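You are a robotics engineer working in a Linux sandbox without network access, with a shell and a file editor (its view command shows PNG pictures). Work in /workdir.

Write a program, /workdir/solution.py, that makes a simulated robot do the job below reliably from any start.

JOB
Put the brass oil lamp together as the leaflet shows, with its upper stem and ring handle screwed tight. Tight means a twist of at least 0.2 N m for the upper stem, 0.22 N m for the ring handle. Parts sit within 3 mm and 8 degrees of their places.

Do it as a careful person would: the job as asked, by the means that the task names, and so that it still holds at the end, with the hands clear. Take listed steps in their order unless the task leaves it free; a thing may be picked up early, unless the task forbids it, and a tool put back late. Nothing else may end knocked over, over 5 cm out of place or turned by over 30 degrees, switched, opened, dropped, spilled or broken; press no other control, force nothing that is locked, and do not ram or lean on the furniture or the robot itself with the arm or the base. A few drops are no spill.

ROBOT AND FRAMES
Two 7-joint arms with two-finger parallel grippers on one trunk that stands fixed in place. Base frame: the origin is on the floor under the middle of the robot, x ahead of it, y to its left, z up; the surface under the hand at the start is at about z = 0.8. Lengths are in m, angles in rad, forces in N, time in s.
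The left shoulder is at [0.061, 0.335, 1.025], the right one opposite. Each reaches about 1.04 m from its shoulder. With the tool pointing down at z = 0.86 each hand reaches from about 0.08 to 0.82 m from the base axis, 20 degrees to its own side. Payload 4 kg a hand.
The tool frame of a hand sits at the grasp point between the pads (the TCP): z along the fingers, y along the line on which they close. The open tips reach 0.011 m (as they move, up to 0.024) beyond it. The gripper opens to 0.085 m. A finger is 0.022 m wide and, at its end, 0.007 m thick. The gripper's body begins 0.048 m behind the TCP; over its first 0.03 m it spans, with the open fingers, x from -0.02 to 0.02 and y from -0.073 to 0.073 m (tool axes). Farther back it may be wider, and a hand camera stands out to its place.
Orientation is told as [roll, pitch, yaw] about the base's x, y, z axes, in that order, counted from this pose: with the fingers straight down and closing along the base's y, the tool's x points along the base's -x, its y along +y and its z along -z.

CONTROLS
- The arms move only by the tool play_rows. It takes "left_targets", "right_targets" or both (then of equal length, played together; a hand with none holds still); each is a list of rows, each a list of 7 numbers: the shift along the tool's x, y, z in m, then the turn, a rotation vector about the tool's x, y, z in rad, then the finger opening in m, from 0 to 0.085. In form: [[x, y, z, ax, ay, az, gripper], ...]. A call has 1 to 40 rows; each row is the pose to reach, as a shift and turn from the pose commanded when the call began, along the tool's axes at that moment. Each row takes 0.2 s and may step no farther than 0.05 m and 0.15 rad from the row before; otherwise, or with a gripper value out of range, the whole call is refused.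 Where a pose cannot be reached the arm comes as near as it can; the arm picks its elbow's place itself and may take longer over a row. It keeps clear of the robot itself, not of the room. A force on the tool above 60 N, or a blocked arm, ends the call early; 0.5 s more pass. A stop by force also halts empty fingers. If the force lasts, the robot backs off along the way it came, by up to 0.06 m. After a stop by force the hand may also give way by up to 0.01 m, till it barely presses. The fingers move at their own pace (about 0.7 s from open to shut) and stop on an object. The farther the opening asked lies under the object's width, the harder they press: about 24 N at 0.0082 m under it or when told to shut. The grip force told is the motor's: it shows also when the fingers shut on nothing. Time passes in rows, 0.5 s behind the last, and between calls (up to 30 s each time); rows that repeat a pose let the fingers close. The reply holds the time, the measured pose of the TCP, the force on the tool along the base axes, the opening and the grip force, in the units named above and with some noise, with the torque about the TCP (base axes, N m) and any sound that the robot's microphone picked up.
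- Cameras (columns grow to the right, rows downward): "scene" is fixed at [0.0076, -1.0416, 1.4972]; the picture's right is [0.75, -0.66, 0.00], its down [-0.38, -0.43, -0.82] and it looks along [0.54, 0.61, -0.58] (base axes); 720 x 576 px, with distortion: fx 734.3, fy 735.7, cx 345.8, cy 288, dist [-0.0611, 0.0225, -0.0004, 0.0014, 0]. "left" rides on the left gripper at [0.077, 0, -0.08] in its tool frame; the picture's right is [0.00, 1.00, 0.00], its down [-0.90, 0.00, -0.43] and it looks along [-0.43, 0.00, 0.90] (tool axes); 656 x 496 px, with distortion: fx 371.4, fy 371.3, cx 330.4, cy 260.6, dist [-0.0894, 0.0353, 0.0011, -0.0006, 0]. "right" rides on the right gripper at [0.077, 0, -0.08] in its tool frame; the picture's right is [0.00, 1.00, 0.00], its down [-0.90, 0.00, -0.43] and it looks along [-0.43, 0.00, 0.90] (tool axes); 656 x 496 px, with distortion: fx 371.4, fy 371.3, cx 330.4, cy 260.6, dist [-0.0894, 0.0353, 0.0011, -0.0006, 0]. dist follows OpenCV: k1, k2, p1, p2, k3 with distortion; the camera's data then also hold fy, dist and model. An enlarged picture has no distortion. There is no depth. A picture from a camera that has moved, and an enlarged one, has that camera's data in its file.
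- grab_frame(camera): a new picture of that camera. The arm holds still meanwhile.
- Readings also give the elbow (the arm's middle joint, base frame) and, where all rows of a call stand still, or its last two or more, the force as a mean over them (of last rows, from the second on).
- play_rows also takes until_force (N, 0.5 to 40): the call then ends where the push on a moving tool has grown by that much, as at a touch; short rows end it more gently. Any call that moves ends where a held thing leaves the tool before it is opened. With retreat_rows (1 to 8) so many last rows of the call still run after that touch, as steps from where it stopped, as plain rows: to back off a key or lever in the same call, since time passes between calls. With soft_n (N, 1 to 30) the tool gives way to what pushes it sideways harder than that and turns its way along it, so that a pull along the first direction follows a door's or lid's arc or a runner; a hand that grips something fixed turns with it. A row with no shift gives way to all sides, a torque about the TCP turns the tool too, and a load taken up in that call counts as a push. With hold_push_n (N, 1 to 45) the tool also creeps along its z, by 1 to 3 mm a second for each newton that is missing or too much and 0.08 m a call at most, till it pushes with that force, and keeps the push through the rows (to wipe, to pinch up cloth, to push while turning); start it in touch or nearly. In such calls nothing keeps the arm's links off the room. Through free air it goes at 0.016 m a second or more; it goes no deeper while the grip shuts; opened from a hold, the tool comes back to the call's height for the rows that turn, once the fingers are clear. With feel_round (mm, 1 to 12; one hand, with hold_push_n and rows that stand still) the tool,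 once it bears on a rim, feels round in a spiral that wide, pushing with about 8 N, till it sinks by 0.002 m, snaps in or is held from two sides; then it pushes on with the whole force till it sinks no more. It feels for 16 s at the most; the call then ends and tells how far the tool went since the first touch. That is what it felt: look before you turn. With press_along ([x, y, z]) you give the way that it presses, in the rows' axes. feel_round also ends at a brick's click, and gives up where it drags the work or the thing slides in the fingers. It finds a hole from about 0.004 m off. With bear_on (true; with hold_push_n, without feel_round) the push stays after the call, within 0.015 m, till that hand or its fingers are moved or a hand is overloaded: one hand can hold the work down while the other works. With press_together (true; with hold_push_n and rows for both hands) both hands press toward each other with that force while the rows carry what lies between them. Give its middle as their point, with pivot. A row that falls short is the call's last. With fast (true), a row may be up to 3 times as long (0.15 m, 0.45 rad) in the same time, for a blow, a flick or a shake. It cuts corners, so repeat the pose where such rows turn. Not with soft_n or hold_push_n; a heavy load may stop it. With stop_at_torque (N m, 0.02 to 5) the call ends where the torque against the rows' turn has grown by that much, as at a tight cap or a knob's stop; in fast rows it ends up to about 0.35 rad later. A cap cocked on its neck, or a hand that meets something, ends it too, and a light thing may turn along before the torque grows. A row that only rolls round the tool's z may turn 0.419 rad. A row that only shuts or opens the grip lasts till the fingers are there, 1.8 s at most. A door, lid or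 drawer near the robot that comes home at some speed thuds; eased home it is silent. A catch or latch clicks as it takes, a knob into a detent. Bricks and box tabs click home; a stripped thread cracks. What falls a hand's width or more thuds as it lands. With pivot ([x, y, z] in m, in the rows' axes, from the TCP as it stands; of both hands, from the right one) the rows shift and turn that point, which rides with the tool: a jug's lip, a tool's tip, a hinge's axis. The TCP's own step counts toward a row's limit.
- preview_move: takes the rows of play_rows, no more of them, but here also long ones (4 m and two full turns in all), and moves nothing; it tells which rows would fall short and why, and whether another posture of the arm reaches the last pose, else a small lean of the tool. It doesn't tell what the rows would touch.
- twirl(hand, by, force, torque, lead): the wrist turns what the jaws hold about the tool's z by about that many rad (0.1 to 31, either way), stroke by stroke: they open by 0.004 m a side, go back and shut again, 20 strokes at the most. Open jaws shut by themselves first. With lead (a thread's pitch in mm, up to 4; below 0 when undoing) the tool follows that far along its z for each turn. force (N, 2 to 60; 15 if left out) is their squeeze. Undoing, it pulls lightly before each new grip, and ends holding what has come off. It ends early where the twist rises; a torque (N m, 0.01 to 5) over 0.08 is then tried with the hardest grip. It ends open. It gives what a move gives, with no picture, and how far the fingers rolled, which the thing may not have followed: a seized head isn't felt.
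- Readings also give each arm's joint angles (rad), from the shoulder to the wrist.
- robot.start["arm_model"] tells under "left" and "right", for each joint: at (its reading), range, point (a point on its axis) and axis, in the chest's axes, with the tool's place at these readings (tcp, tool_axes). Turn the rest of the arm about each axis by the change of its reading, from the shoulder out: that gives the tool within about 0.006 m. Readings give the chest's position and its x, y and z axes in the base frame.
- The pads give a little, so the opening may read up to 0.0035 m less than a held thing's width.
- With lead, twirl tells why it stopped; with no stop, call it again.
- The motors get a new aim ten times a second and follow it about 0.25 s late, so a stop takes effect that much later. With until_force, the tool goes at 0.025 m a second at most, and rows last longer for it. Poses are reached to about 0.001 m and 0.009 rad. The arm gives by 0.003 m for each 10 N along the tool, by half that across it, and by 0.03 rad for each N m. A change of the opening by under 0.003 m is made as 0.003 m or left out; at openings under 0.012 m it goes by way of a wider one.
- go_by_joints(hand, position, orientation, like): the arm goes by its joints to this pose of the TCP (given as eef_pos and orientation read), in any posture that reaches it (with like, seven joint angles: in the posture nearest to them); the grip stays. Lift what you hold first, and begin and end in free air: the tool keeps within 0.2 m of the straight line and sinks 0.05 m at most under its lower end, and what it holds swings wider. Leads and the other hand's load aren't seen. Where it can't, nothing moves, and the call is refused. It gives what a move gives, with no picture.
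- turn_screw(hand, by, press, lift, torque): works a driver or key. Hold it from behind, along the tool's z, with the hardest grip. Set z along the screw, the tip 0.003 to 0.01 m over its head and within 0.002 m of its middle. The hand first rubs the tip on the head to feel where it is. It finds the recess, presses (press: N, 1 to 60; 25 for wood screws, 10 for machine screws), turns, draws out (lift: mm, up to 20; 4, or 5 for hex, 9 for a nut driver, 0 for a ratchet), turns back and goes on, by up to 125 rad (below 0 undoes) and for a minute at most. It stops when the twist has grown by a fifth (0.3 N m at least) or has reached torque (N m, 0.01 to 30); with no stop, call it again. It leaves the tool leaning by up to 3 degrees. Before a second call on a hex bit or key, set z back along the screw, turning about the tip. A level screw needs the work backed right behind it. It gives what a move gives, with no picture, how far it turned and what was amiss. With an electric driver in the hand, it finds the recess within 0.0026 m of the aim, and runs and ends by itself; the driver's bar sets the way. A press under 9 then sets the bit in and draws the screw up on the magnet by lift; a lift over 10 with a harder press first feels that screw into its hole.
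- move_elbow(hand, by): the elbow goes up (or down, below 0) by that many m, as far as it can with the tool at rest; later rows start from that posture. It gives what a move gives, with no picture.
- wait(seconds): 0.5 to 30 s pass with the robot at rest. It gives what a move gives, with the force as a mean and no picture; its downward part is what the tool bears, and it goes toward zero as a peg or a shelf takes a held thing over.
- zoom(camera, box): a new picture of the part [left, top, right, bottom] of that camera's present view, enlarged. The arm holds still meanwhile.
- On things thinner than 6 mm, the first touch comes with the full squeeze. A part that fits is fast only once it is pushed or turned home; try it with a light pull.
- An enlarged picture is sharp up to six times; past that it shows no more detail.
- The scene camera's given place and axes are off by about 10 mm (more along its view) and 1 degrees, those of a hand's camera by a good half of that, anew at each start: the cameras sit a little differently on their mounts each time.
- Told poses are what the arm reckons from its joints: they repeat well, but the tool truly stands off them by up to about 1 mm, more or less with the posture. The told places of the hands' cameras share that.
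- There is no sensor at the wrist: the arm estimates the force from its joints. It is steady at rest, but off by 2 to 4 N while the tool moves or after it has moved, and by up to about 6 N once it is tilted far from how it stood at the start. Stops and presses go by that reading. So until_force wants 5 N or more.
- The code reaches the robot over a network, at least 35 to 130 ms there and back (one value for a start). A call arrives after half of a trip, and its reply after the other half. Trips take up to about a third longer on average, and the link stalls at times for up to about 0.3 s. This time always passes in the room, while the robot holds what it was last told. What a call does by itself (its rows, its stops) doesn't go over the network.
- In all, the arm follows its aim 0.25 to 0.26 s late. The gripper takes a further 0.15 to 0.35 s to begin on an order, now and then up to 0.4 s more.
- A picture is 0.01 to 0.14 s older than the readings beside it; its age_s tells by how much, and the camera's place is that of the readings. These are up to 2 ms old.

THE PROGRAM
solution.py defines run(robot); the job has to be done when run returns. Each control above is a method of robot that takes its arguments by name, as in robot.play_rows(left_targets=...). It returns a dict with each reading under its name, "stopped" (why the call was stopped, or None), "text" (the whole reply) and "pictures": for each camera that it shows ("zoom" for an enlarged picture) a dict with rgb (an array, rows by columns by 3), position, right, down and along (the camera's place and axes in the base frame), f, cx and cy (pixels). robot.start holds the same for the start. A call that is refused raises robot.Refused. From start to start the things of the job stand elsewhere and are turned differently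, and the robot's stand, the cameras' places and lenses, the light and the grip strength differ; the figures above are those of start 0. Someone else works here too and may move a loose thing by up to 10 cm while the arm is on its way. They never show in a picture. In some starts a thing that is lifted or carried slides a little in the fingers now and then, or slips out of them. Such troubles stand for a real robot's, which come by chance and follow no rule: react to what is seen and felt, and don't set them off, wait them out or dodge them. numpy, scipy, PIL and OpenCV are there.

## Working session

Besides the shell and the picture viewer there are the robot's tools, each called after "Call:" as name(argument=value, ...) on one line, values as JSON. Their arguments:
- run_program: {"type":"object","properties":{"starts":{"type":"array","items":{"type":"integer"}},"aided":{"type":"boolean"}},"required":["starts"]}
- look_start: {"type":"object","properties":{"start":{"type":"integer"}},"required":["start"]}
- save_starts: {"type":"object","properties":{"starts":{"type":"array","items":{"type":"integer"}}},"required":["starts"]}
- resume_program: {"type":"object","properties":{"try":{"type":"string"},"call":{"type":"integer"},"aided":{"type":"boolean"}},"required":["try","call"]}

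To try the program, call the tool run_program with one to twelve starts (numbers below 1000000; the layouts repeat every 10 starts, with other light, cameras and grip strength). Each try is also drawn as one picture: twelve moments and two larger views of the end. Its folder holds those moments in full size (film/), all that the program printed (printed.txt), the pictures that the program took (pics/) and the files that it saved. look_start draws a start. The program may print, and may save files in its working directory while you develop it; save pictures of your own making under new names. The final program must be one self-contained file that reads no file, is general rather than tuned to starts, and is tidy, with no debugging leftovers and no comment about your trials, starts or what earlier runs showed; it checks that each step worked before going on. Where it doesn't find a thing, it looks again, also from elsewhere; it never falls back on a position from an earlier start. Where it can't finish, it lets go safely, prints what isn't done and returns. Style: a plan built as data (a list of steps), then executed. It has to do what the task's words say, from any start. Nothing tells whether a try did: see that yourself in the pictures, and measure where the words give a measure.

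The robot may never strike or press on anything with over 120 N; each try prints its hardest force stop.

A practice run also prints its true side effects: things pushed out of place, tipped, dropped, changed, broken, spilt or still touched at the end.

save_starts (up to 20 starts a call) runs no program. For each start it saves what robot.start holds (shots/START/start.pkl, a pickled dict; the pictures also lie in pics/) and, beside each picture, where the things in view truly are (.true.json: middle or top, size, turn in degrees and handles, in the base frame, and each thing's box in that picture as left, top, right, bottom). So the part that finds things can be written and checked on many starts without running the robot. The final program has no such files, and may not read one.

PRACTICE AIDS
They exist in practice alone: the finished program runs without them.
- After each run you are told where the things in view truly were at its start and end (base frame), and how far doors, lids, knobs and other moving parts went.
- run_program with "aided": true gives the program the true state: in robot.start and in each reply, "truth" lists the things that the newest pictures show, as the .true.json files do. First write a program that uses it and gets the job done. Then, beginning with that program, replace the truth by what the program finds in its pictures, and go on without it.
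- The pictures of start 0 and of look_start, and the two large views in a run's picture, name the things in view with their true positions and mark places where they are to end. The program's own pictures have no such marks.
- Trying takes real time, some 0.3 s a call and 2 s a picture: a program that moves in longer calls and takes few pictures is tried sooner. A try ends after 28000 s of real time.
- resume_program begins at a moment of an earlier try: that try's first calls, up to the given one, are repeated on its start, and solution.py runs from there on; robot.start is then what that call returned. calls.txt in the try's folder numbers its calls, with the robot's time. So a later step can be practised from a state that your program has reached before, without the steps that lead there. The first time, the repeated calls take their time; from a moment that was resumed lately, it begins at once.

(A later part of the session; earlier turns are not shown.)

```bash
cd /workdir && cat src/g_arm.py src/h_bench.py src/l_moves.py
```

```text
# ---------------------------------------------------------------- one arm of the robot

class Trouble(Exception):
    """A move or a check went wrong."""


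class Slip(Trouble):
    """The held thing has left the fingers."""


class Refusal(Trouble):
    """The robot would not do as it was told, and has not moved."""


TOOL_DOWN = np.diag([-1.0, 1.0, -1.0])


def tool_pose(p, yaw, tilt):
    """The tool leaning toward the heading yaw by tilt, with its camera on the upper side."""
    R = spin(np.add(yaw, np.pi))[..., :3, :3] @ TOOL_DOWN @ rot(np.multiply.outer(tilt, EY))
    return pose(R, p)


def between(A, B, step, turn=0.12):
    """Evenly spaced poses on the straight way from A to B, without A."""
    shift, twist = B[:3, 3] - A[:3, 3], rotvec(B[:3, :3] @ A[:3, :3].T)
    count = int(max(1, np.ceil(np.linalg.norm(shift) / step), np.ceil(np.linalg.norm(twist) / turn)))
    share = np.arange(1, count + 1)[:, None] / count
    return pose(rot(share * twist) @ A[:3, :3], A[:3, 3] + share * shift)


class Arm:
    def __init__(self, robot, hand, readings):
        self.robot, self.hand, self.readings = robot, hand, readings
        chest = pose(np.array(readings["chest axes"]).T, readings["chest position"])
        self.chain = Chain(readings["arm_model"][hand], chest, SIDE[hand])
        self.lens = {key: readings["pictures"][hand][key] for key in ("f", "cx", "cy", "dist")}
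        self.mount, self.camera_offset, self.offset = np.eye(4), np.zeros(3), np.zeros(3)
        self.grip, self.gain = WIDE_OPEN, np.ones(3, np.float32)
        self.trail, self.shunned = [], []
        self.load = self.hold = self.origin = self.stance = self.other = self.rest = None

    def read(self, name):
        return np.array(self.readings[f"{self.hand}_{name}"])

    @property
    def told(self):
        return pose(Rotation.from_euler("xyz", self.read("orientation")).as_matrix() @ TOOL_DOWN, self.read("eef_pos"))

    @property
    def T(self):
        return shifted(self.told, self.offset)

    @property
    def q(self):
        return self.read("joint angles")

    @property
    def gap(self):
        return float(self.read("finger_gap"))

    @property
    def body(self):
        return finger_shape(round(self.gap / MM), None), self.T

    @property
    def roll_left(self):
        """How far the last joint can still roll the tool clockwise."""
        return self.chain.limit[6, 1] - self.q[6] * np.sign(self.chain.axes[6] @ self.chain.home[:3, 2])

    def call(self, control, **arguments):
        """Uses a control, and checks that nothing has stopped it but what was asked to."""
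        try:
            reply = getattr(self.robot, control)(**arguments)
        except self.robot.Refused as refusal:
            raise Refusal(f"{control} was refused: {refusal}") from None
        self.readings.update({key: value for key, value in reply.items() if key != "pictures"})
        stopped, thing = reply.get("stopped") or "", self.load
        if thing:
            thing.T = self.T @ self.hold
            if "left the tool" in stopped or (self.gap < 2 * MM and thing.kind is not SHADE):
                self.load, thing.lost = None, True
                raise Slip(f"the {thing.kind.name} slipped out of the fingers")
        if stopped and not {"until_force", "stop_at_torque", "feel_round"} & set(arguments):
            raise Trouble(f"the {self.hand} arm was stopped: {stopped}")
        return reply

    def play(self, steps, **options):
        """Plays rows of shifts and turns; tells whether they ended early."""
        rows = np.c_[steps, np.full(len(steps), self.grip)].tolist()
        return bool(self.call("play_rows", **{f"{self.hand}_targets": rows}, **options)["stopped"])

    def rows(self, tools, **options):
        """Takes the tool through these poses; tells whether a touch stopped it."""
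        for first in range(0, len(tools), 40):
            D = inv(tools[first - 1] if first else self.T) @ tools[first:first + 40]
            if self.play(np.c_[D[:, :3, 3], rotvec(D[:, :3, :3])], **options):
                return True
        if np.linalg.norm((tools[-1] - self.T)[:3, 3]) > 12 * MM:
            raise Trouble(f"the {self.hand} arm fell short")
        return False

    def line(self, goal, step=0.02, **options):
        return self.rows(between(self.T, goal, step), **options)

    def roll(self, by, step, lead=0.0, **options):
        """Turns the tool about its own axis, advancing by lead for each turn; tells whether a twist stopped it."""
        angles = np.linspace(0, by, 1 + int(np.ceil(abs(by) / step)))[1:]
        return self.play(np.outer(angles, (0, 0, lead / (2 * np.pi), 0, 0, 1)), **options)

    def fingers(self, opening):
        opening = float(np.clip(opening, 0, WIDE_OPEN))
        if opening != self.grip:
            self.grip = opening
            self.play(np.zeros((1, 6)))

    def swing_to(self, q):
        """Goes by the joints to this posture."""
        T = self.chain.forward(q[None])[0][0]
        angles = Rotation.from_matrix(T[:3, :3] @ TOOL_DOWN).as_euler("xyz")
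        self.call("go_by_joints", hand=self.hand, position=T[:3, 3].tolist(), orientation=angles.tolist(), like=q.tolist())

    def correct(self, view):
        view.T = shifted(view.told @ self.mount, self.camera_offset + self.offset)
        view.tool, view.gain = shifted(view.told_tool, self.offset), self.gain
        return view

    def frame(self):
        picture = self.call("grab_frame", camera=self.hand)["pictures"][self.hand]
        return self.correct(View(picture, self.hand, self.gap, self.told))

    def zoom(self, centre, radius):
        """An enlarged picture of the ball about centre."""
        lens, size = self.lens, np.array([656, 496])
        x = apply(inv(self.T @ CAMERA @ self.mount), centre)
        uv = x[:2] / max(x[2], 0.03)
        spread = min(uv @ uv, 1.5)
        uv = uv * (1 + lens["dist"][0] * spread + lens["dist"][1] * spread ** 2) * lens["f"] + (lens["cx"], lens["cy"])
        half = np.clip(lens["f"] * radius / max(x[2], 0.03), 41, 248) * size / size[1]
        uv = np.clip(uv, half, size - half)
        box = np.r_[uv - half, uv + half].round().astype(int).tolist()
        picture = self.call("zoom", camera=self.hand, box=box)["pictures"]["zoom"]
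        return self.correct(View(picture, self.hand, self.gap, self.told))


# ---------------------------------------------------------------- what stands on the table, and ways round it

MAT_THICKNESS = 14 * MM
SHADE_BLOCK = Shape(prism(oblong(8, 13.5), 0, 13))
FIELD_ORIGIN, FIELD_SIZE = np.array([0.36, -0.64]), np.array([0.70, 1.28])


class Bench:
    """The table with its mats, the lamp's parts and everything else that is in the way."""

    def __init__(self):
        self.table, self.edge = 0.8, (0.0, 0.0)
        self.mats, self.blocks, self.things = [], [], []
        self.clutter, self.spot, self.done, self.tried = np.empty((0, 3)), None, {}, []

    def part(self, kind):
        return next(thing for thing in self.things if thing.kind is kind)

    @property
    def loose(self):
        return [thing for thing in self.things if thing not in self.done.values()]

    @property
    def missing(self):
        """The sorts of part whose place is not known, once for each piece."""
        return [kind for kind in KINDS for _ in range(kind.count - sum(thing.kind is kind for thing in self.things))]

    def add(self, thing):
        """Notes a part, and the block that holds it if it is a standing shade."""
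        self.things.append(thing)
        T = pose(spin(heading(thing.T))[:3, :3], (*thing.T[:2, 3], self.table + MAT_THICKNESS))
        known = any(np.linalg.norm((block - T)[:2, 3]) < 0.01 for _, block in self.blocks)
        if thing.kind is SHADE and thing.T[2, 2] > 0.95 and not known:
            self.blocks.append((SHADE_BLOCK, T))

    def move(self, part, T):
        """Notes where a part stands; those that it bears go with it."""
        for thing in self.things:
            if thing.host is part:
                self.move(thing, T @ inv(part.T) @ thing.T)
        part.T = T

    def slide_lamp(self, by):
        foot = self.part(FOOT)
        self.move(foot, shifted(foot.T, by * (1, 1, 0)))

    def drop_lost(self):
        """Strikes off the parts that have gone astray and the steps done with them; gives those parts."""
        lost = [thing for thing in self.things if thing.lost]
        self.things = [thing for thing in self.things if not thing.lost]
        self.done = {step: thing for step, thing in self.done.items() if thing not in lost}
        return lost

    def ground(self, points, border=3 * MM):
        """The height of the table or mat under these points."""
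        unseen = (np.abs(points[..., 1]) > FIELD_SIZE[1] / 2) | (points[..., 0] > FIELD_ORIGIN[0] + FIELD_SIZE[0] - 0.05)
        height = self.table + np.where(points[..., 0] > np.polyval(self.edge, points[..., 1]) - 0.02, 0.33 * unseen, -0.15)
        for shape, T in self.mats:
            over = (np.abs(apply(inv(T), points)[..., :2]) < shape.high[:2] + border).all(-1)
            height[over] = self.table + MAT_THICKNESS
        return height

    def bodies(self, without=()):
        return self.mats + self.blocks + [thing.body for thing in self.things if thing not in without]

    def cloud(self, without=(), cell=3 * MM):
        bodies = self.bodies(without)[len(self.mats):]
        y = np.arange(-0.6, 0.6, 0.01)
        edges = [np.c_[np.polyval(self.edge, y) - 0.01, y, self.table + 0 * y]]
        edges += [apply(T, shape.edge_at[shape.edge_at[:, 2] > 0.013][::2]) for shape, T in self.mats]
        return np.concatenate([self.clutter, *edges] + [apply(T, shape.cloud(cell)) for shape, T in bodies])

    def above_ground(self, tools, points):
        """For each tool pose, how high the lowest of these points of the tool stands."""
        at = points @ np.swapaxes(tools[:, :3, :3], 1, 2) + tools[:, None, :3, 3]
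        return (at[..., 2] - self.ground(at)).min(1)


class Space:
    """The free space round one arm, as the bench stands now."""
    MARGIN = 22 * MM

    def __init__(self, bench, arm):
        self.bench, self.arm = bench, arm
        self.points = np.concatenate([bench.cloud([arm.load], 6 * MM), self.of_arm(arm.other, arm.other.q)])
        self.tree = cKDTree(self.points)
        self.load = apply(arm.hold, arm.load.kind.shape.cloud(8 * MM)) if arm.load else np.empty((0, 3))
        self.gap = max(arm.gap, arm.grip)
        self.headroom = max((kind.height for kind in bench.missing), default=0.0)

    @staticmethod
    def of_arm(arm, q, spare=0.0):
        """Points round an arm and its hand, with room to spare."""
        shell = unit([d for d in itertools.product((-1, 0, 1), repeat=3) if any(d)])
        links = arm.chain.spine(q[None])[0][:, None] + (0.075 + spare) * shell
        hand = apply(arm.chain.forward(q[None])[0][0], hand_corners(WIDE_OPEN))[::3, None] + (0.035 + spare) * shell[::2]
        return thin_out(np.concatenate([links.reshape(-1, 3), hand.reshape(-1, 3)]), 0.015)

    def distance(self, points, most):
        return np.minimum(self.tree.query(points, distance_upper_bound=most)[0], most).min(-1, initial=most)

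    def room(self, q):
        """For each posture, how far arm, hand and load stay from everything."""
        tools, spine = self.arm.chain.forward(q)[0], self.arm.chain.spine(q)
        load = self.load @ np.swapaxes(tools[:, :3, :3], 1, 2) + tools[:, None, :3, 3]
        return np.min([hand_room(tools, self.gap, self.points), self.distance(load, 0.03),
                       self.bench.above_ground(tools, np.r_[hand_corners(self.gap), self.load]) - self.headroom,
                       self.distance(spine, 0.1) - 0.06, (spine[..., 2] - self.bench.ground(spine)).min(1) - 0.06], 0)

    def raised(self, q):
        """Postures with the tool drawn back or lifted from where it is at q, and drawn in as far as the reach asks."""
        chain = self.arm.chain
        T = chain.forward(q[None])[0][0]
        inward = unit((apply(chain.chest, chain.shoulder) - T[:3, 3]) * (1, 1, 0))
        rises = self.bench.table + np.array([0.12, 0.2, 0.3, 0.4]) - T[2, 3]
        for shift in [-0.06 * T[:3, 2], 0.04 * UP, *np.outer(rises[rises > 0.05], UP)]:
            for back in (0.0, 0.04, 0.09, 0.16):
                path = chain.follow(q, between(T, shifted(T, shift + back * inward), 0.06))
                if path is not None and np.isfinite(chain.strain(path[-1])):
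                    yield path[-1]
                    break

    def scattered(self, start, goal, count=6000):
        """Postures strewn ever wider round the straight way from start to goal, clear of the trunk and over the table."""
        chain, chance = self.arm.chain, np.random.default_rng(len(self.arm.trail))
        q = start + (goal - start) * chance.random((count, 1)) + chance.normal(0, np.linspace(0.3, 0.8, count)[:, None], (count, 7))
        tools, _, joints = chain.forward(q)
        within = (np.abs(tools[:, :3, 3] - (0.6, 0.25 * chain.side, self.bench.table + 0.35)) < (0.28, 0.35, 0.25)).all(1)
        return q[np.isfinite(chain.strain(q)) & within & (joints[:, 5, 0] > 0.25) & (joints[:, 3, 1] * chain.side > 0.2)][:400]

    def route(self, start, goal):
        """Postures from start to goal between which the joints may go evenly, or None."""
        chain = self.arm.chain
        ends = chain.forward(np.array([start, goal]))[0][:, :3, 3]
        at_ends = np.minimum(self.room(np.array([start, goal])) - 3 * MM, self.MARGIN)

        def advance(a, b):
            """The last posture with room round it on the way from a to b; near the ends less room will do."""
            q = np.linspace(a, b, 3 + int(np.abs(b - a) @ (30, 30, 25, 25, 14, 14, 5)))
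            away = np.linalg.norm(chain.forward(q)[0][:, None, :3, 3] - ends, axis=-1)
            needed = np.minimum((at_ends + 0.1 * away).min(1), self.MARGIN)
            for first in range(1, len(q), 12):
                tight = self.room(q[first:first + 12]) < needed[first:first + 12]
                if tight.any():
                    return q[max(first + tight.argmax() - 2, 0)]
            return b

        def grow(tree, target):
            way = min(tree, key=lambda way: effort(way[-1], target))
            tree.append([*way, advance(way[-1], target)])
            return tree[-1]

        def shortened(way):
            far = next(k for k in range(len(way) - 1, 0, -1) if k == 1 or advance(way[0], way[k]) is way[k])
            return [way[0], *(shortened(way[far:]) if far < len(way) - 1 else way[-1:])]

        if advance(start, goal) is goal:
            return [start, goal]
        trees = [[[end]] + [[end, q] for q in self.raised(end) if advance(end, q) is q] for end in (start, goal)]
        for out, home in sorted(itertools.product(*trees), key=lambda pair: way_length(pair[0] + pair[1][::-1]))[1:]:
            if advance(out[-1], home[-1]) is home[-1]:
                return out + home[::-1]
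        for target in (*self.raised((start + goal) / 2), *self.arm.trail[:-7:-1], *self.scattered(start, goal)):
            for side in (0, 1):
                grown = grow(trees[side], target)
                met = grow(trees[1 - side], grown[-1])
                if met[-1] is grown[-1]:
                    return shortened((grown + met[-2::-1])[::1 - 2 * side])
        return None


def way_length(postures):
    return sum(effort(a, b) + 0.3 for a, b in zip(postures, postures[1:]))


def effort(a, b):
    """A measure of the way between postures."""
    return np.linalg.norm((b - a) * (1, 1, 1, 1, 0.7, 0.7, 0.5), axis=-1)


def go_evenly(arm, goal):
    """Takes the arm to a posture with all joints moving evenly: by rows if it is near, else by the joints."""
    start = arm.q
    arm.trail.append(start)
    pieces = int(np.ceil(np.abs(goal - start) @ (1, 1, 1, 1, 0.6, 0.6, 0.2) / 2.5))
    for q in np.linspace(start, goal, pieces + 1)[1:]:
        tools = arm.chain.forward(np.linspace(arm.q, q, 3 + int(10 * np.abs(q - arm.q).sum())))[0]
        tools = shifted(tools, arm.T[:3, 3] - tools[0, :3, 3])
        by_rows = arm.chain.follow(arm.q, tools[1::3]) if np.abs(q - arm.q).max() < 0.9 else None
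        if by_rows is None or np.abs(by_rows[-1] - q).max() > 0.2:
            with contextlib.suppress(Refusal):
                arm.swing_to(q)
                continue
        arm.rows(spaced(tools))


def spaced(tools, step=0.03, turn=0.11):
    """Poses along a path, as far apart as a row may go."""
    D = inv(tools[:-1]) @ tools[1:]
    length = np.maximum(np.linalg.norm(D[:, :3, 3], axis=1) / step, np.linalg.norm(rotvec(D[:, :3, :3]), axis=1) / turn)
    total = np.r_[0, np.cumsum(length + 1e-6)]
    at = np.linspace(0, total[-1], int(total[-1]) + 2)[1:]
    return pose(Slerp(total, Rotation.from_matrix(tools[:, :3, :3]))(at).as_matrix(),
                np.stack([np.interp(at, total, tools[:, k, 3]) for k in range(3)], 1))


# ---------------------------------------------------------------- getting about and choosing where to look from

OUTLOOKS = tool_pose((0, 0, 0), *np.reshape(np.meshgrid(np.arange(16) * np.pi / 8,
                                                       np.array([-50, -30, -10, 15, 35, 55, 75]) * DEG), (2, -1)))
CLEAR_OF_FINGERS = unit((0, -0.2, 1))


def travel(bench, arm, q):
    """Takes an arm round everything to a posture; one that it fails to get to is shunned from then on."""
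    route = Space(bench, arm).route(arm.q, q)
    try:
        if route is None:
            raise Trouble("there is no free way for the arm")
        for node in route[1:]:
            go_evenly(arm, node)
    except Trouble as trouble:
        arm.shunned += [] if isinstance(trouble, Slip) else [q]
        raise


def make_way(bench, arm):
    if effort(arm.q, arm.rest) > 0.25:
        travel(bench, arm, arm.rest)


def posture_for(arm, tool):
    """An easy posture near the present one that reaches a pose, or None."""
    (q,), (costs,) = arm.chain.postures(tool[None])
    best = np.argmin(costs + 0.15 * effort(q, arm.q))
    path = arm.chain.follow(q[best], [tool]) if np.isfinite(costs[best]) else None
    return None if path is None else path[-1]


def vantages(bench, arm, centre, radius, distances, worth, without=(), haste=0.35):
    """Free postures in which an arm's camera sees the ball about centre, the best first.

    worth gives a cost for each direction from there to the camera.
    """
    cameras = OUTLOOKS @ CAMERA
    towards, points = -cameras[:, :3, :3] @ CLEAR_OF_FINGERS, bench.cloud([*without, arm.load], 6 * MM) - centre
    along = points @ towards.T
    in_the_way = (along > radius) & (along < max(distances)) & ((points ** 2).sum(1)[:, None] - along ** 2 < (0.8 * radius) ** 2)
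    cost = worth(towards) + 3 * np.minimum(in_the_way.sum(0) * (3 * MM / radius) ** 2, 1)
    tools = np.concatenate([shifted(OUTLOOKS, centre + distance * towards - cameras[:, :3, 3]) for distance in distances])
    q, strain = arm.chain.postures(tools)
    cost = np.concatenate([cost + 0.3 * n for n in range(len(distances))])
    cost += 12 * np.maximum((centre[1] - tools[:, 1, 3]) * SIDE[arm.hand], 0)
    total = strain + haste * effort(q, arm.q) + cost[:, None]
    space = Space(bench, arm)
    for k in np.argsort(total.min(1))[:min(40, np.isfinite(total.min(1)).sum())]:
        path = arm.chain.follow(q[k, total[k].argmin()], tools[k:k + 1])
        if path is not None and space.room(path)[0] > Space.MARGIN:
            yield path[0]


def look_from(bench, arm, postures):
    """Goes to the first of these postures to which there is a free way; tells whether there was one."""
    space = Space(bench, arm)
    for q in itertools.islice(postures, 5):
        route = space.route(arm.q, q)
        if route:
            for node in route[1:]:
                go_evenly(arm, node)
            return True
    return False


def choose_rest(bench, arm, spot):
    """Has an arm wait from now on at its own side, where its camera watches the lamp at this spot."""
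    wanted = unit((-0.3, SIDE[arm.hand], 0.55))
    places = vantages(bench, arm, spot + 0.18 * UP, 0.03, (0.38, 0.42), lambda towards: 4 * angle_between(towards, wanted),
                      [bench.part(FOOT)], haste=0.0)
    arm.rest = next(places, arm.rest)
```

```bash
cd /workdir && cat src/c_parts.py src/m_look.py
```

```text
# ---------------------------------------------------------------- the lamp's parts, in mm, each standing upright

@dataclass(eq=False)
class Kind:
    """A sort of part.

    grips: (width, heading of the closing line in degrees, lowest and highest place that the pads touch).
    turns: how many turns about its axis look alike, 0 for a round part.
    brass: the heights between which it always shows brass.
    """
    name: str
    shape: Shape
    grips: list
    turns: int = 0
    flips: bool = False
    count: int = 1
    brass: tuple = (0, 200)

    @property
    def height(self):
        return self.shape.high[2]


def font_lofts():
    lofts = [lathe([(4.3, 0), (14.7, 0), (24.4, 6), (27.5, 15.6), (26.5, 24), (25.1, 40), (21.8, 40), (21.8, 6),
                    (7, 6), (7, 34), (4.3, 34)])]
    for quarter in spin(np.arange(4) * np.pi / 2):
        lofts += [apply(quarter, loft) for loft in (
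            tube((24, 0, 14.9), (42.5, 0, 13.2), 4.7), tube((42.5, 0, 13.2), (55.5, 0, 21), 4.7),
            lathe([(0, 21), (5.7, 21), (9, 25.2), (9, 40), (5.2, 40), (5.2, 29), (0, 29)], 20,
                  pose(p=CUP_RADIUS * EX)))]
    return lofts


def bar_lofts():
    lofts = [lathe([(4.3, 0), (10, 0), (10, 14.2), (4.3, 14.2)])]
    for x in (SLOT_RADIUS / MM, -SLOT_RADIUS / MM):
        lofts += [prism(oblong(21.9, 2.8, np.sign(x) * 30.9), 3, 9.2),
                  prism(oblong(5.3, 12.2, x), 0.6, 16, pocket=(oblong(2.35, 8.4, x), 3))]
    return lofts


def ring_lofts():
    around = np.arange(16) * np.pi / 8
    return [lathe([(4.4, 0), (10.9, 0), (10.9, 11.8), (5.9, 18), (0, 18), (0, 10), (4.4, 10)], 24),
            lathe(np.c_[16 + 3.25 * np.cos(around), 3.25 * np.sin(around)], 32, pose(rot(EX * np.pi / 2), UP * 34.9 * MM))]


def shade_lofts():
    half = [(7.6, 12.1), (23.8, 28.3), (26.7, 49.9), (19.9, 65.5)]
    on_edge = pose(np.array([[0.0, 0, 1], [1, 0, 0], [0, 1, 0]]))
    return [prism(half + [(0, 72.5)] + [(-y, z) for y, z in half[::-1]], -0.95, 0.95, on_edge),
            prism(oblong(7.5, 6.05, 0, 6.05), -1.95, 1.95, on_edge)]


CUP_RADIUS, SLOT_RADIUS = 58 * MM, 58 * MM

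FOOT = Kind("lamp foot", Shape(lathe(
    [(0, 0), (64.6, 0), (64.8, 3.8), (64.1, 6.2), (52, 13.1), (23, 20), (15.7, 23.7), (16.1, 26.1), (16.3, 27.7),
     (3.6, 27.7), (3.6, 171), (3, 172), (0, 172)], 48)), [(7.8, 0, 125, 145)])
BALUSTER = Kind("baluster", Shape(lathe(
    [(4.4, 0), (13.8, 0), (14, 3.9), (8.9, 7), (14.4, 14), (14.8, 17.6), (8.9, 31), (12.8, 33.8), (13, 38),
     (4.4, 38)])), [(32.5, 0, 13, 19)])
PAN = Kind("drip pan", Shape(lathe(
    [(4.4, 0), (30, 0), (53.7, 7.6), (54.1, 8.3), (52.8, 8.1), (30, 2), (12.1, 2), (12.1, 15.8), (4.4, 15.8)], 48)),
    [(24.2, 0, 7, 16)])
BEAD = Kind("brass bead", Shape(lathe([(4.4, 0), (9, 0), (13.2, 5), (13.2, 13), (9, 18), (4.4, 18)])),
            [(27, 0, 6, 12)], flips=True)
FONT = Kind("oil font", Shape(*font_lofts()), [(55.4, 45, 15, 24)], turns=4)
WICK = Kind("wick holder", Shape(lathe(
    [(0, 0), (2.7, 0), (4.55, 2), (4.55, 12), (7.75, 12), (7.75, 25.6), (3.3, 28.3), (3.3, 34), (2, 36.5), (0, 36.5)], 24)),
    [(15.8, 0, 13, 25)], count=4, brass=(0, 28))
LID = Kind("font lid", Shape(lathe([(4.4, 0), (25.8, 0), (26, 2.8), (20.2, 7.7), (10, 10), (10, 20), (4.4, 20)])),
           [(20, 0, 12, 20)])
STEM = Kind("upper stem", Shape(lathe(
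    [(4, 0), (12.9, 0), (12.9, 16.1), (6.8, 20), (10.5, 27.7), (6.8, 34.2), (11.9, 37), (11.9, 40), (3.75, 40),
     (3.75, 75), (3, 76), (0, 76), (0, 12), (4, 12)], 24)), [(26.2, 0, 7, 16), (7.6, 0, 48, 62)])
BAR = Kind("shade bar", Shape(*bar_lofts()), [(20, 90, 3, 13)], turns=2)
COLLAR = Kind("fluted collar", Shape(
    lathe([(4.8, 1.6), (9.4, 1.6), (14.4, 4.8), (14.4, 11.2), (13.7, 12), (4.8, 12)], 32, flutes=(8, 0.128)),
    lathe([(4.4, 1), (5.4, 0), (8.9, 0), (8.9, 1.6), (4.4, 1.6)])), [(27, 22.5, 5.5, 11.5), (29, 0, 5.5, 11.5)], turns=8)
RING = Kind("ring handle", Shape(*ring_lofts()), [(22, 90, 3, 11), (22, 0, 2, 10), (6.4, 90, 46, 53), (38.5, 0, 34, 36)],
            turns=2)
SHADE = Kind("lamp shade", Shape(*shade_lofts()), [(2, 0, 50, 62)], turns=2, count=2, brass=(13, 74))
KINDS = (FOOT, FONT, PAN, BAR, SHADE, LID, STEM, RING, BALUSTER, BEAD, COLLAR, WICK)


@dataclass(eq=False)
class Thing:
    """One part: its pose, the part that bears it once it is mounted, and whether it has gone astray."""
    kind: Kind
    T: np.ndarray
    host: "Thing" = None
    lost: bool = False

    @property
    def body(self):
        return self.kind.shape, self.T

    @property
    def middle(self):
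        return apply(self.T, self.kind.shape.middle)

    @property
    def corners(self):
        return apply(self.T, self.kind.shape.vertices)


# ---------------------------------------------------------------- the gripper, in its tool frame

CAMERA = pose(rot(rotvec(np.array([[0, -0.9026, -0.4305], [1, 0, 0], [0, -0.4305, 0.9026]]))), (0.077, 0.0, -0.081))
WIDE_OPEN = 0.085


def fingertip(gap):
    """How far beyond the TCP the fingers reach."""
    return np.sqrt(0.05706 ** 2 - (0.0375 - (WIDE_OPEN - gap) / 2) ** 2) - 0.032


def gripper_boxes(gap):
    """Lower and upper corners of boxes that hold the half of the hand at positive y."""
    tip, y = fingertip(gap) / MM, gap / 2 / MM
    boxes = [((-11, y, tip - 38), (11, y + 7.5, tip)),
             ((-8, y, tip - 38), (8, y + 13.5, tip - 12)),
             ((-14, y + 1, tip - 58), (14, y + 32, tip - 36)),
             ((-20, min(y + 1, 7 + y / 3), -48), (20, y + 22, tip - 42)),
             ((-21, -75, -82), (21, 75, -47)),
             ((-54, -30, -122), (0, 30, -78)),
             ((0, -25, -120), (97, 25, -77)),
             ((0, -50, -165), (93, 50, -130)),
             ((-46, -46, -330), (46, 46, -82))]
    return np.moveaxis(np.array(boxes, np.float32), 1, 0) * MM


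@functools.cache
def finger_shape(gap_mm, boxes=3):
    """The fingers, or with more of the boxes the whole hand."""
    low, high = gripper_boxes(gap_mm * MM)[:, :boxes] / MM
    return Shape(*[prism(oblong((b[0] - a[0]) / 2 + 1.5, (b[1] - a[1]) / 2 + 0.7, 0, side * (a[1] + b[1]) / 2), a[2], b[2] + 1.5)
                   for a, b in zip(low, high) for side in (1, -1)])


def fingers_in(view):
    """The fingers that stand in a hand camera's own picture."""
    return [(finger_shape(round(view.gap / MM)), view.tool)]


def hand_room(tools, gap, points, most=30 * MM):
    """For each tool pose, how far the hand stays from the nearest of these points; below zero if it is inside."""
    low, high = gripper_boxes(gap)
    room = np.full(len(tools), most)
    points = points.astype(np.float32)
    for first in range(0, len(tools), 40):
        T = tools[first:first + 40].astype(np.float32)
        local = (points - T[:, None, :3, 3]) @ T[:, :3, :3]
        local[..., 1] = np.abs(local[..., 1])
        k, n = np.nonzero(((local > low.min(0) - most) & (local < high.max(0) + most)).all(-1))
        out = np.maximum(low - local[k, n, None], local[k, n, None] - high)
        distance = np.sqrt((np.maximum(out, 0) ** 2).sum(-1)) + np.minimum(out.max(-1), 0)
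        np.minimum.at(room, first + k, distance.min(-1, initial=most))
    return room


@functools.lru_cache(64)
def hand_corners(gap):
    """Corners and edge middles of the hand's boxes."""
    low, high = gripper_boxes(gap)
    mix = np.array(list(itertools.product((0, 1), (0, 1), (0, 0.5, 1))))
    half = (low[:, None] + (high - low)[:, None] * mix).reshape(-1, 3)
    return np.concatenate([half, half * (1, -1, 1)])


# ---------------------------------------------------------------- the survey, and close looks at single parts

SURVEY = ((0.52, 0.42, 0, 35), (0.69, 0.40, -25, 30), (0.70, 0.22, 0, 30), (0.61, 0.03, -25, 27),
          (0.50, 0.02, 45, 35), (0.55, 0.20, 80, 15), (0.45, 0.20, 0, 55), (0.56, 0.30, -70, 20))
SURVEY_HEIGHT, PARKED = 0.33, (0.40, 0.45, 0.36)


def survey_poses(bench, arm):
    side = SIDE[arm.hand]
    return [tool_pose((x, y * side, bench.table + SURVEY_HEIGHT), yaw * side * DEG, tilt * DEG) for x, y, yaw, tilt in SURVEY]


def survey(bench, arms):
    """Pictures the table in pairs from many sides, sets the cameras by that and maps what stands there."""
    for arm in arms.values():
        parked = tool_pose(np.multiply(PARKED, (1, SIDE[arm.hand], 1)) + bench.table * UP, 0, 25 * DEG)
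        arm.line(shifted(arm.T, (parked - arm.T)[:3, 3] * (0, 0, 1)), 0.04)
        arm.rest = posture_for(arm, parked)
    firsts, seconds = [], []
    for arm in arms.values():
        make_way(bench, arm.other)
        for tool in survey_poses(bench, arm):
            q = posture_for(arm, tool)
            if q is not None:
                go_evenly(arm, q)
                firsts.append(arm.frame())
                arm.line(arm.T @ pose(p=0.04 * SIDE[arm.hand] * EY), 0.04)
                seconds.append(arm.frame())
                keep(firsts[-1], "survey"), keep(seconds[-1], "survey")  # dev
    bench.table = calibrate(arms, firsts, bench.table)
    for arm in arms.values():
        balance(arm, firsts, bench.table)
    clouds = [stereo_points(a, arms[b.hand].correct(b)) for a, b in zip(firsts, seconds)]
    bench.mats, bench.edge = find_mats(firsts, bench.table), find_edge(clouds, bench.table)
    relief = find_relief(firsts, clouds, bench.table)
    bench.clutter = clutter_points(bench, relief)
    take_stock(bench, arms, firsts, 4)
    bench.clutter = clutter_points(bench, relief)


def search(bench, arms, lost):
    """Pictures the table anew, strikes off what no longer lies where it did, and looks for all that is missing."""
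    wide = []
    for arm in sorted(arms.values(), key=lambda arm: -effort(arm.q, arm.rest)):
        get_ready(bench, arm)
        for tool in survey_poses(bench, arm):
            postures = (posture_for(arm, shifted(tool, rise * UP)) for rise in (0.0, 0.05))
            if look_from(bench, arm, (q for q in postures if q is not None and Space(bench, arm).room(q[None])[0] > Space.MARGIN)):
                wide.append(arm.frame())
                keep(wide[-1], "wide")  # dev
    for thing in bench.loose:
        thing.lost = thing not in [arm.load for arm in arms.values()] and brassiness(thing, wide) < 0.45
        note("brassiness", thing.kind.name, brassiness(thing, wide))  # dev
    bench.drop_lost()
    take_stock(bench, arms, wide, 4, [site_of(thing) for thing in lost if thing.host])


def site_of(thing):
    return Site(thing.middle, max(0.05, thing.kind.shape.radius + 0.012), [thing.kind])


def find_again(bench, arms, thing):
    """Looks afresh at a thing that may have rolled or toppled."""
    bench.things.remove(thing)
    take_stock(bench, arms, [], 2, [site_of(thing)])


def brassiness(thing, views):
    """How much like brass these views show the place of a thing."""
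    points = apply(thing.T, thing.kind.shape.cloud(3 * MM))
    samples = [view.brass[tuple(uv[view.inside(uv)].astype(int).T[::-1])] for view in views for uv in [view.project(points)[0]]]
    brass, shown = np.concatenate(samples).sum(0) + 255.0
    return brass / shown


def get_ready(bench, arm):
    """Clears the way and the sight for an arm that is to look about."""
    make_way(bench, arm.other)
    if not arm.load:
        arm.fingers(WIDE_OPEN)


def take_stock(bench, arms, wide, rounds, hints=()):
    """Has close looks where wide pictures hint at missing parts, and notes those that are there."""
    seen = []
    for _ in range(rounds):
        sites = [next((old for old in seen if np.linalg.norm(old.centre - site.centre) < 8 * MM and site.kinds[0] in old.kinds), site)
                 for site in find_sites(bench, wide, bench.missing)]
        sites = [site for site in (*hints, *sites) if site not in seen or (site.verdict[2] > 0.3 and len(site.views) < 6)]
        sites = sites[:len(bench.missing) + 1]
        note("sites", len(sites), [k.name for k in bench.missing])  # dev
        examine(bench, arms, sites)
        seen = accept(bench, sites + [site for site in seen if site not in sites])
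        if not bench.missing or not sites:
            break


def shows(bench, arm, point, radius):
    """Whether a hand's camera has the ball about a point in its picture, clear of the fingers and of tall things."""
    camera = arm.T @ CAMERA
    x = apply(inv(camera), point)
    fingers = apply(inv(CAMERA), finger_shape(round(arm.gap / MM)).cloud(4 * MM))
    tall = bench.clutter[np.linalg.norm(bench.clutter - point, axis=1) > 2 * radius + 0.03]
    in_the_way = cKDTree(np.linspace(point, camera[:3, 3], 40)).query(tall, distance_upper_bound=0.02)[0] < 0.6 * radius
    return ((np.abs(x[:2]) + radius < x[2] * np.array([0.85, 0.62])).all() and in_the_way.sum() < 6
            and angle_between(fingers, x).min() * x[2] > radius)


def examine(bench, arms, sites):
    """Takes close pictures of each site from sides that are new to it."""
    def novelty(site, towards):
        return np.min([angle_between(towards, view.eye - site.centre) for view in site.views] + [towards[..., 0] + 9], 0)

    middle = np.mean([T[1, 3] for _, T in bench.mats] or [0.0])
    wanted = {site: max(3, len(site.views) + 2) for site in sites}
    for arm in sorted(arms.values(), key=lambda arm: -effort(arm.q, arm.rest)):
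        own = [site for site in sites if (site.centre[1] > middle) == (arm.hand == "left")]
        while own := [site for site in own if len(site.views) < wanted[site]]:
            seed = min(own, key=lambda site: (len(site.views), np.linalg.norm(site.centre - np.mean([s.centre for s in own], 0))))
            had = len(seed.views)
            get_ready(bench, arm)
            look_from(bench, arm, vantages(
                bench, arm, seed.centre, 0.04, (0.33, 0.38, 0.28) if len(own) > 2 else (0.26, 0.32, 0.38),
                lambda towards: 2 * np.abs(towards[:, 2] - 0.72) + 4 * ramp(novelty(seed, towards), 65 * DEG, 15 * DEG)))
            for site in own:
                towards = unit((arm.T @ CAMERA)[:3, 3] - site.centre)
                if shows(bench, arm, site.centre, min(0.5 * site.radius, 0.04)) and novelty(site, towards) > 22 * DEG:
                    site.views.append(arm.zoom(site.centre, site.radius))
                    keep(site.views[-1], "site", centre=site.centre, radius=site.radius, kinds=[k.name for k in site.kinds])  # dev
            own = [site for site in own if site is not seed or len(site.views) > had]


def zoom_on(arm, points, border=8 * MM):
    """An enlarged picture that holds these points."""
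    centre = (points.min(0) + points.max(0)) / 2
    return arm.zoom(centre, 1.1 * np.linalg.norm(points - centre, axis=1).max() + border)


def grounded(bench, kind, R, middle):
    """The pose in which a part so turned rests on the table or mat with its middle over a point."""
    T = pose(R, middle - R @ kind.shape.middle)
    low = apply(T, kind.shape.vertices)
    return shifted(T, UP * (bench.ground(low, 0.0) - low[:, 2]).max())
```

```bash
cd /workdir && cat lg.sh raw.sh tmp/calls.py tmp/xlib.py && ./lg.sh 036_start50 | grep -n -i -E "shade|SETBACK|entry|over|felt|slide|CHECKPOINT s1[5-8]" | sed -n '1,400p' | tail -70 | cut -c1-220
```

```text
#!/bin/bash
# lg.sh RUN [pattern to drop]: the notes of a run
grep -E '^#|TEXT|^R' /workdir/runs/$1/log.txt | grep -v "rated\|check wick\|brassiness${2:+\|$2}" | sed 's/ cpu[0-9]*//; s/  */ /g' | cut -c1-${W:-190}
#!/bin/bash
# raw.sh RUN [first last]: the calls of a run, short
awk -v a=${2:-0} -v b=${3:-99999} '{n=($1=="#")?$2:(($1+0>0)?$1:n)} n>=a && n<=b' /workdir/runs/$1/log.txt | grep -v "zoom\|rated" | sed 's/play_rows //; s/  */ /g; s/stopped in row \([0-9]*\).*/STOP\1/; s/ cpu[0-9]*//; s/{.stop_at_torque.: /{/; s/-0\. /0. /g; s/\[ *0. 0. 0. 0. 0. 0. /[g/' | cut -c1-${W:-150}
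import re, numpy as np
pat=re.compile(r'^(\d+) t(\d+) (\w+) (\w) (?:n(\d+) \[([^\]]*)\])?(.*?)-> \[([^\]]*)\] F \[([^\]]*)\] M \[([^\]]*)\] gap ([\d.]+)/(\d+)(.*)')
f=lambda s:np.array(s.split(),float)
def load(run):
    out=[]
    for l in open('/workdir/runs/%s/log.txt'%run):
        m=pat.match(l)
        if m: out.append(dict(n=int(m[1]),t=int(m[2]),ctl=m[3],hand=m[4],rows=int(m[5] or 0),row=f(m[6]) if m[6] else None,opt=m[7],p=f(m[8]),F=f(m[9]),M=f(m[10]),gap=float(m[11]),grip=int(m[12]),stop=m[13].strip(),thud=False,notes=[]))
        elif 'thud' in l and 'TEXT' in l: out[-1]['thud']=True
        elif l.startswith('#') and out: out[-1]['notes'].append(l.strip())
    return out
class Thud(Exception): pass
def look(robot, tag="", camera="left", box=(196, 125, 465, 328)):
    r = robot.zoom(camera=camera, box=list(box))
    T = r["truth"]
    short = lambda t: "%s %.0f%s" % (t["name"].split()[-1][:4], t["yaw"], "/%d" % t["tilt"] if t["tilt"] else "")
    note("TRUE", tag, *[short(t) for t in T if t["name"].split()[-1] in ("foot", "baluster", "pan", "bead", "font", "lid", "stem", "holder") or (t["name"].split()[-1] in ("bar", "handle", "collar") and t["centre"][2] > 0.95)],
         "z", [round(t["centre"][2] * 1000) for t in T if t["name"] in ("wick holder", "upper stem")], "real %.0f" % (time.time() - look.t))
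    look.t = time.time()
look.t = time.time()
def play(robot, R, grip, hand="right", **k):
    r = robot.play_rows(**{hand + "_targets": np.c_[R, np.full(len(R), grip)].tolist()}, **k)
    if "thud" in r["text"]:
        look(robot, "thud"); raise Thud
    return r
def rows(robot, by, step, grip, lead=0.0, **k):
    a = np.linspace(0, by, 1 + int(np.ceil(abs(by) / step)))[1:] if by else np.zeros(1)
    return play(robot, np.outer(a, (0, 0, lead / (2 * np.pi), 0, 0, 1)), grip, **k)
def move(robot, d, grip, n=4, **k):
    return play(robot, np.outer(np.arange(1, n + 1) / n, np.r_[np.array(d) * MM, 0, 0, 0]), grip, **k)
92:# 379 over [ 0.38 -0.1 0.47]
93:# 380 entry False [ 0.18 0. -8.53]
94:# 381 slide False [-0.12 0.1 2.37]
102:# 405 over [ 0.05 -0.53 0.56]
103:# 406 entry False [ 0.05 -1.13 -7.74]
104:# 407 slide False [ 0.45 -1.33 2.06]
114:# 431 over [-0.3 -0.37 0.42]
115:# 432 entry False [ 0.4 0.03 -7.98]
154:# 537 plan shade bar 2 1 right 2.34 w20 | tilt 5 az 28 camz 0.08 open 38 c 0.45 | tilt 5 az 54 camz 0.09 open 38 c 1.12
155:# 542 pick shade bar right [0.75] [552.] [-0.01 -1.19 -0.13] -0.02
157:# 552 sight shade bar [0.74 0.66] [0.37 0.64 0.03] [-0.05 0.01 -0.16] lamp [0.7 0.77] [115. 229.] [ 1.33 -0.11 -0.27] -0.00
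158:# 554 over [ 0.64 -0.63 0.7 ]
159:# 555 entry False [-0.36 0.17 -8. ]
160:# 556 slide False [-0.26 0.47 2. ]
164:# 561 check shade bar [0.7 0.67] [457. 516.] [-0.42 0.19 -0.08] [-0. 0. -0.06]
170:# 578 over [-0.2 -0.21 0.93]
171:# 579 entry False [-0.3 0.49 -8.87]
172:# 580 slide False [0.2 0.09 1.73]
176:# 585 check shade bar [0.71 0.68] [435. 422.] [0.03 0.03 0.09] [-0. 0. 0.04]
184:# 608 over [-0.18 0.37 -0.82]
185:# 609 entry False [ 0.12 -0.73 -5.72]
186:# 610 slide False [ 0.32 -0.03 -2.72]
190:# 615 check shade bar [0.76 0.67] [434. 256.] [ 0.01 -0.02 0.01] [ 0. -0. 0.24]
215:# 695 shoved shade bar [-0.07 0. -0.27] -18.40
219:# 695 check shade bar [0.74 0.83] [456. 424.] [-0.53 -0.09 0.39] [-0. 0. 0.02]
221:# 695 CHECKPOINT s15
222:# 695 plan lamp shade 2 1 right 0.75 w2 | tilt 5 az 89 camz -0.09 open 20 c 0.17 | tilt 5 az 126 camz -0.09 open 20 c 0.37
223:# 699 pick lamp shade right [0.69] [154.] [-0.99 -0.31 0. ] 0.21
225:# 709 sight lamp shade [0.42 0.85] [-1.71 0.47 -0.67] [-1.36 1.62 -0.68] lamp [0.77 0.73] [348. 290.] [-0.8 0.38 -0.48] -0.17
226:# 711 over [ 0.4 -0.72 -0.52]
227:# 712 entry False [ 0.2 0.18 -8.02]
228:# 713 slide False [0.1 0.18 1.78]
232:# 718 check shade bar [0.73 0.73] [436. 424.] [-0.04 -0.12 0.35] [-0. 0. 0.04]
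233:# 718 check lamp shade [0.8 0.7] [164. 154.] [0.26 0.14 0.34] [ 0.35 0.15 -0.89]
234:# 718 CHECKPOINT s16
235:# 718 plan lamp shade 2 1 None
236:# 718 plan lamp shade 2 4 right 0.58 w2 | tilt 5 az -90 camz 0.09 open 20 c 0.17 | tilt 5 az 0 camz 0.09 open 20 c 0.25
237:# 722 pick lamp shade right [0.7] [149.] [-1.15 -0.31 -0. ] 0.03
239:# 731 sites 1 (lamp shade)
240:# 739 plan lamp shade 2 1 None
241:# 739 plan lamp shade 2 4 right 1.35 w2 | tilt 40 az -0 camz 0.64 open 20 c 0.66 | tilt 40 az 75 camz 0.64 open 20 c 0.64
242:# 744 pick lamp shade right [0.71] [146.] [-0.66 -1.44 0. ] -0.24
244:# 754 sites 1 (lamp shade)
245:# 764 sites 0 (lamp shade)
246:# 764 SETBACK mount the lamp shade the lamp shade is not to be seen
248:# 807 sites 2 (lamp shade)
249:# 822 plan lamp shade 2 1 None
250:# 822 plan lamp shade 2 4 None
251:# 822 plan lamp shade 1 4 None
252:# 822 SETBACK mount the lamp shade there is no way to bring the lamp shade to its place
254:# 822 plan lamp shade 2 1 None
255:# 822 plan lamp shade 2 4 None
256:# 822 plan lamp shade 1 4 None
257:# 822 SETBACK mount the lamp shade there is no way to bring the lamp shade to its place
259:# 822 plan lamp shade 2 1 None
260:# 822 plan lamp shade 2 4 None
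261:# 822 plan lamp shade 1 4 None
262:# 822 SETBACK mount the lamp shade there is no way to bring the lamp shade to its place
264:# 822 plan lamp shade 2 1 None
265:# 822 plan lamp shade 2 4 None
266:# 822 plan lamp shade 1 4 None
267:# 822 SETBACK mount the lamp shade there is no way to bring the lamp shade to its place
269:# 822 plan lamp shade 2 1 None
270:# 822 plan lamp shade 2 4 None
271:# 822 plan lamp shade 1 4 None
272:# 822 SETBACK mount the lamp shade there is no way to bring the lamp shade to its place
274:# 822 plan lamp shade 2 1 None
275:# 822 plan lamp shade 2 4 None
276:# 822 plan lamp shade 1 4 None
277:# 822 SETBACK mount the lamp shade there is no way to bring the lamp shade to its place
```

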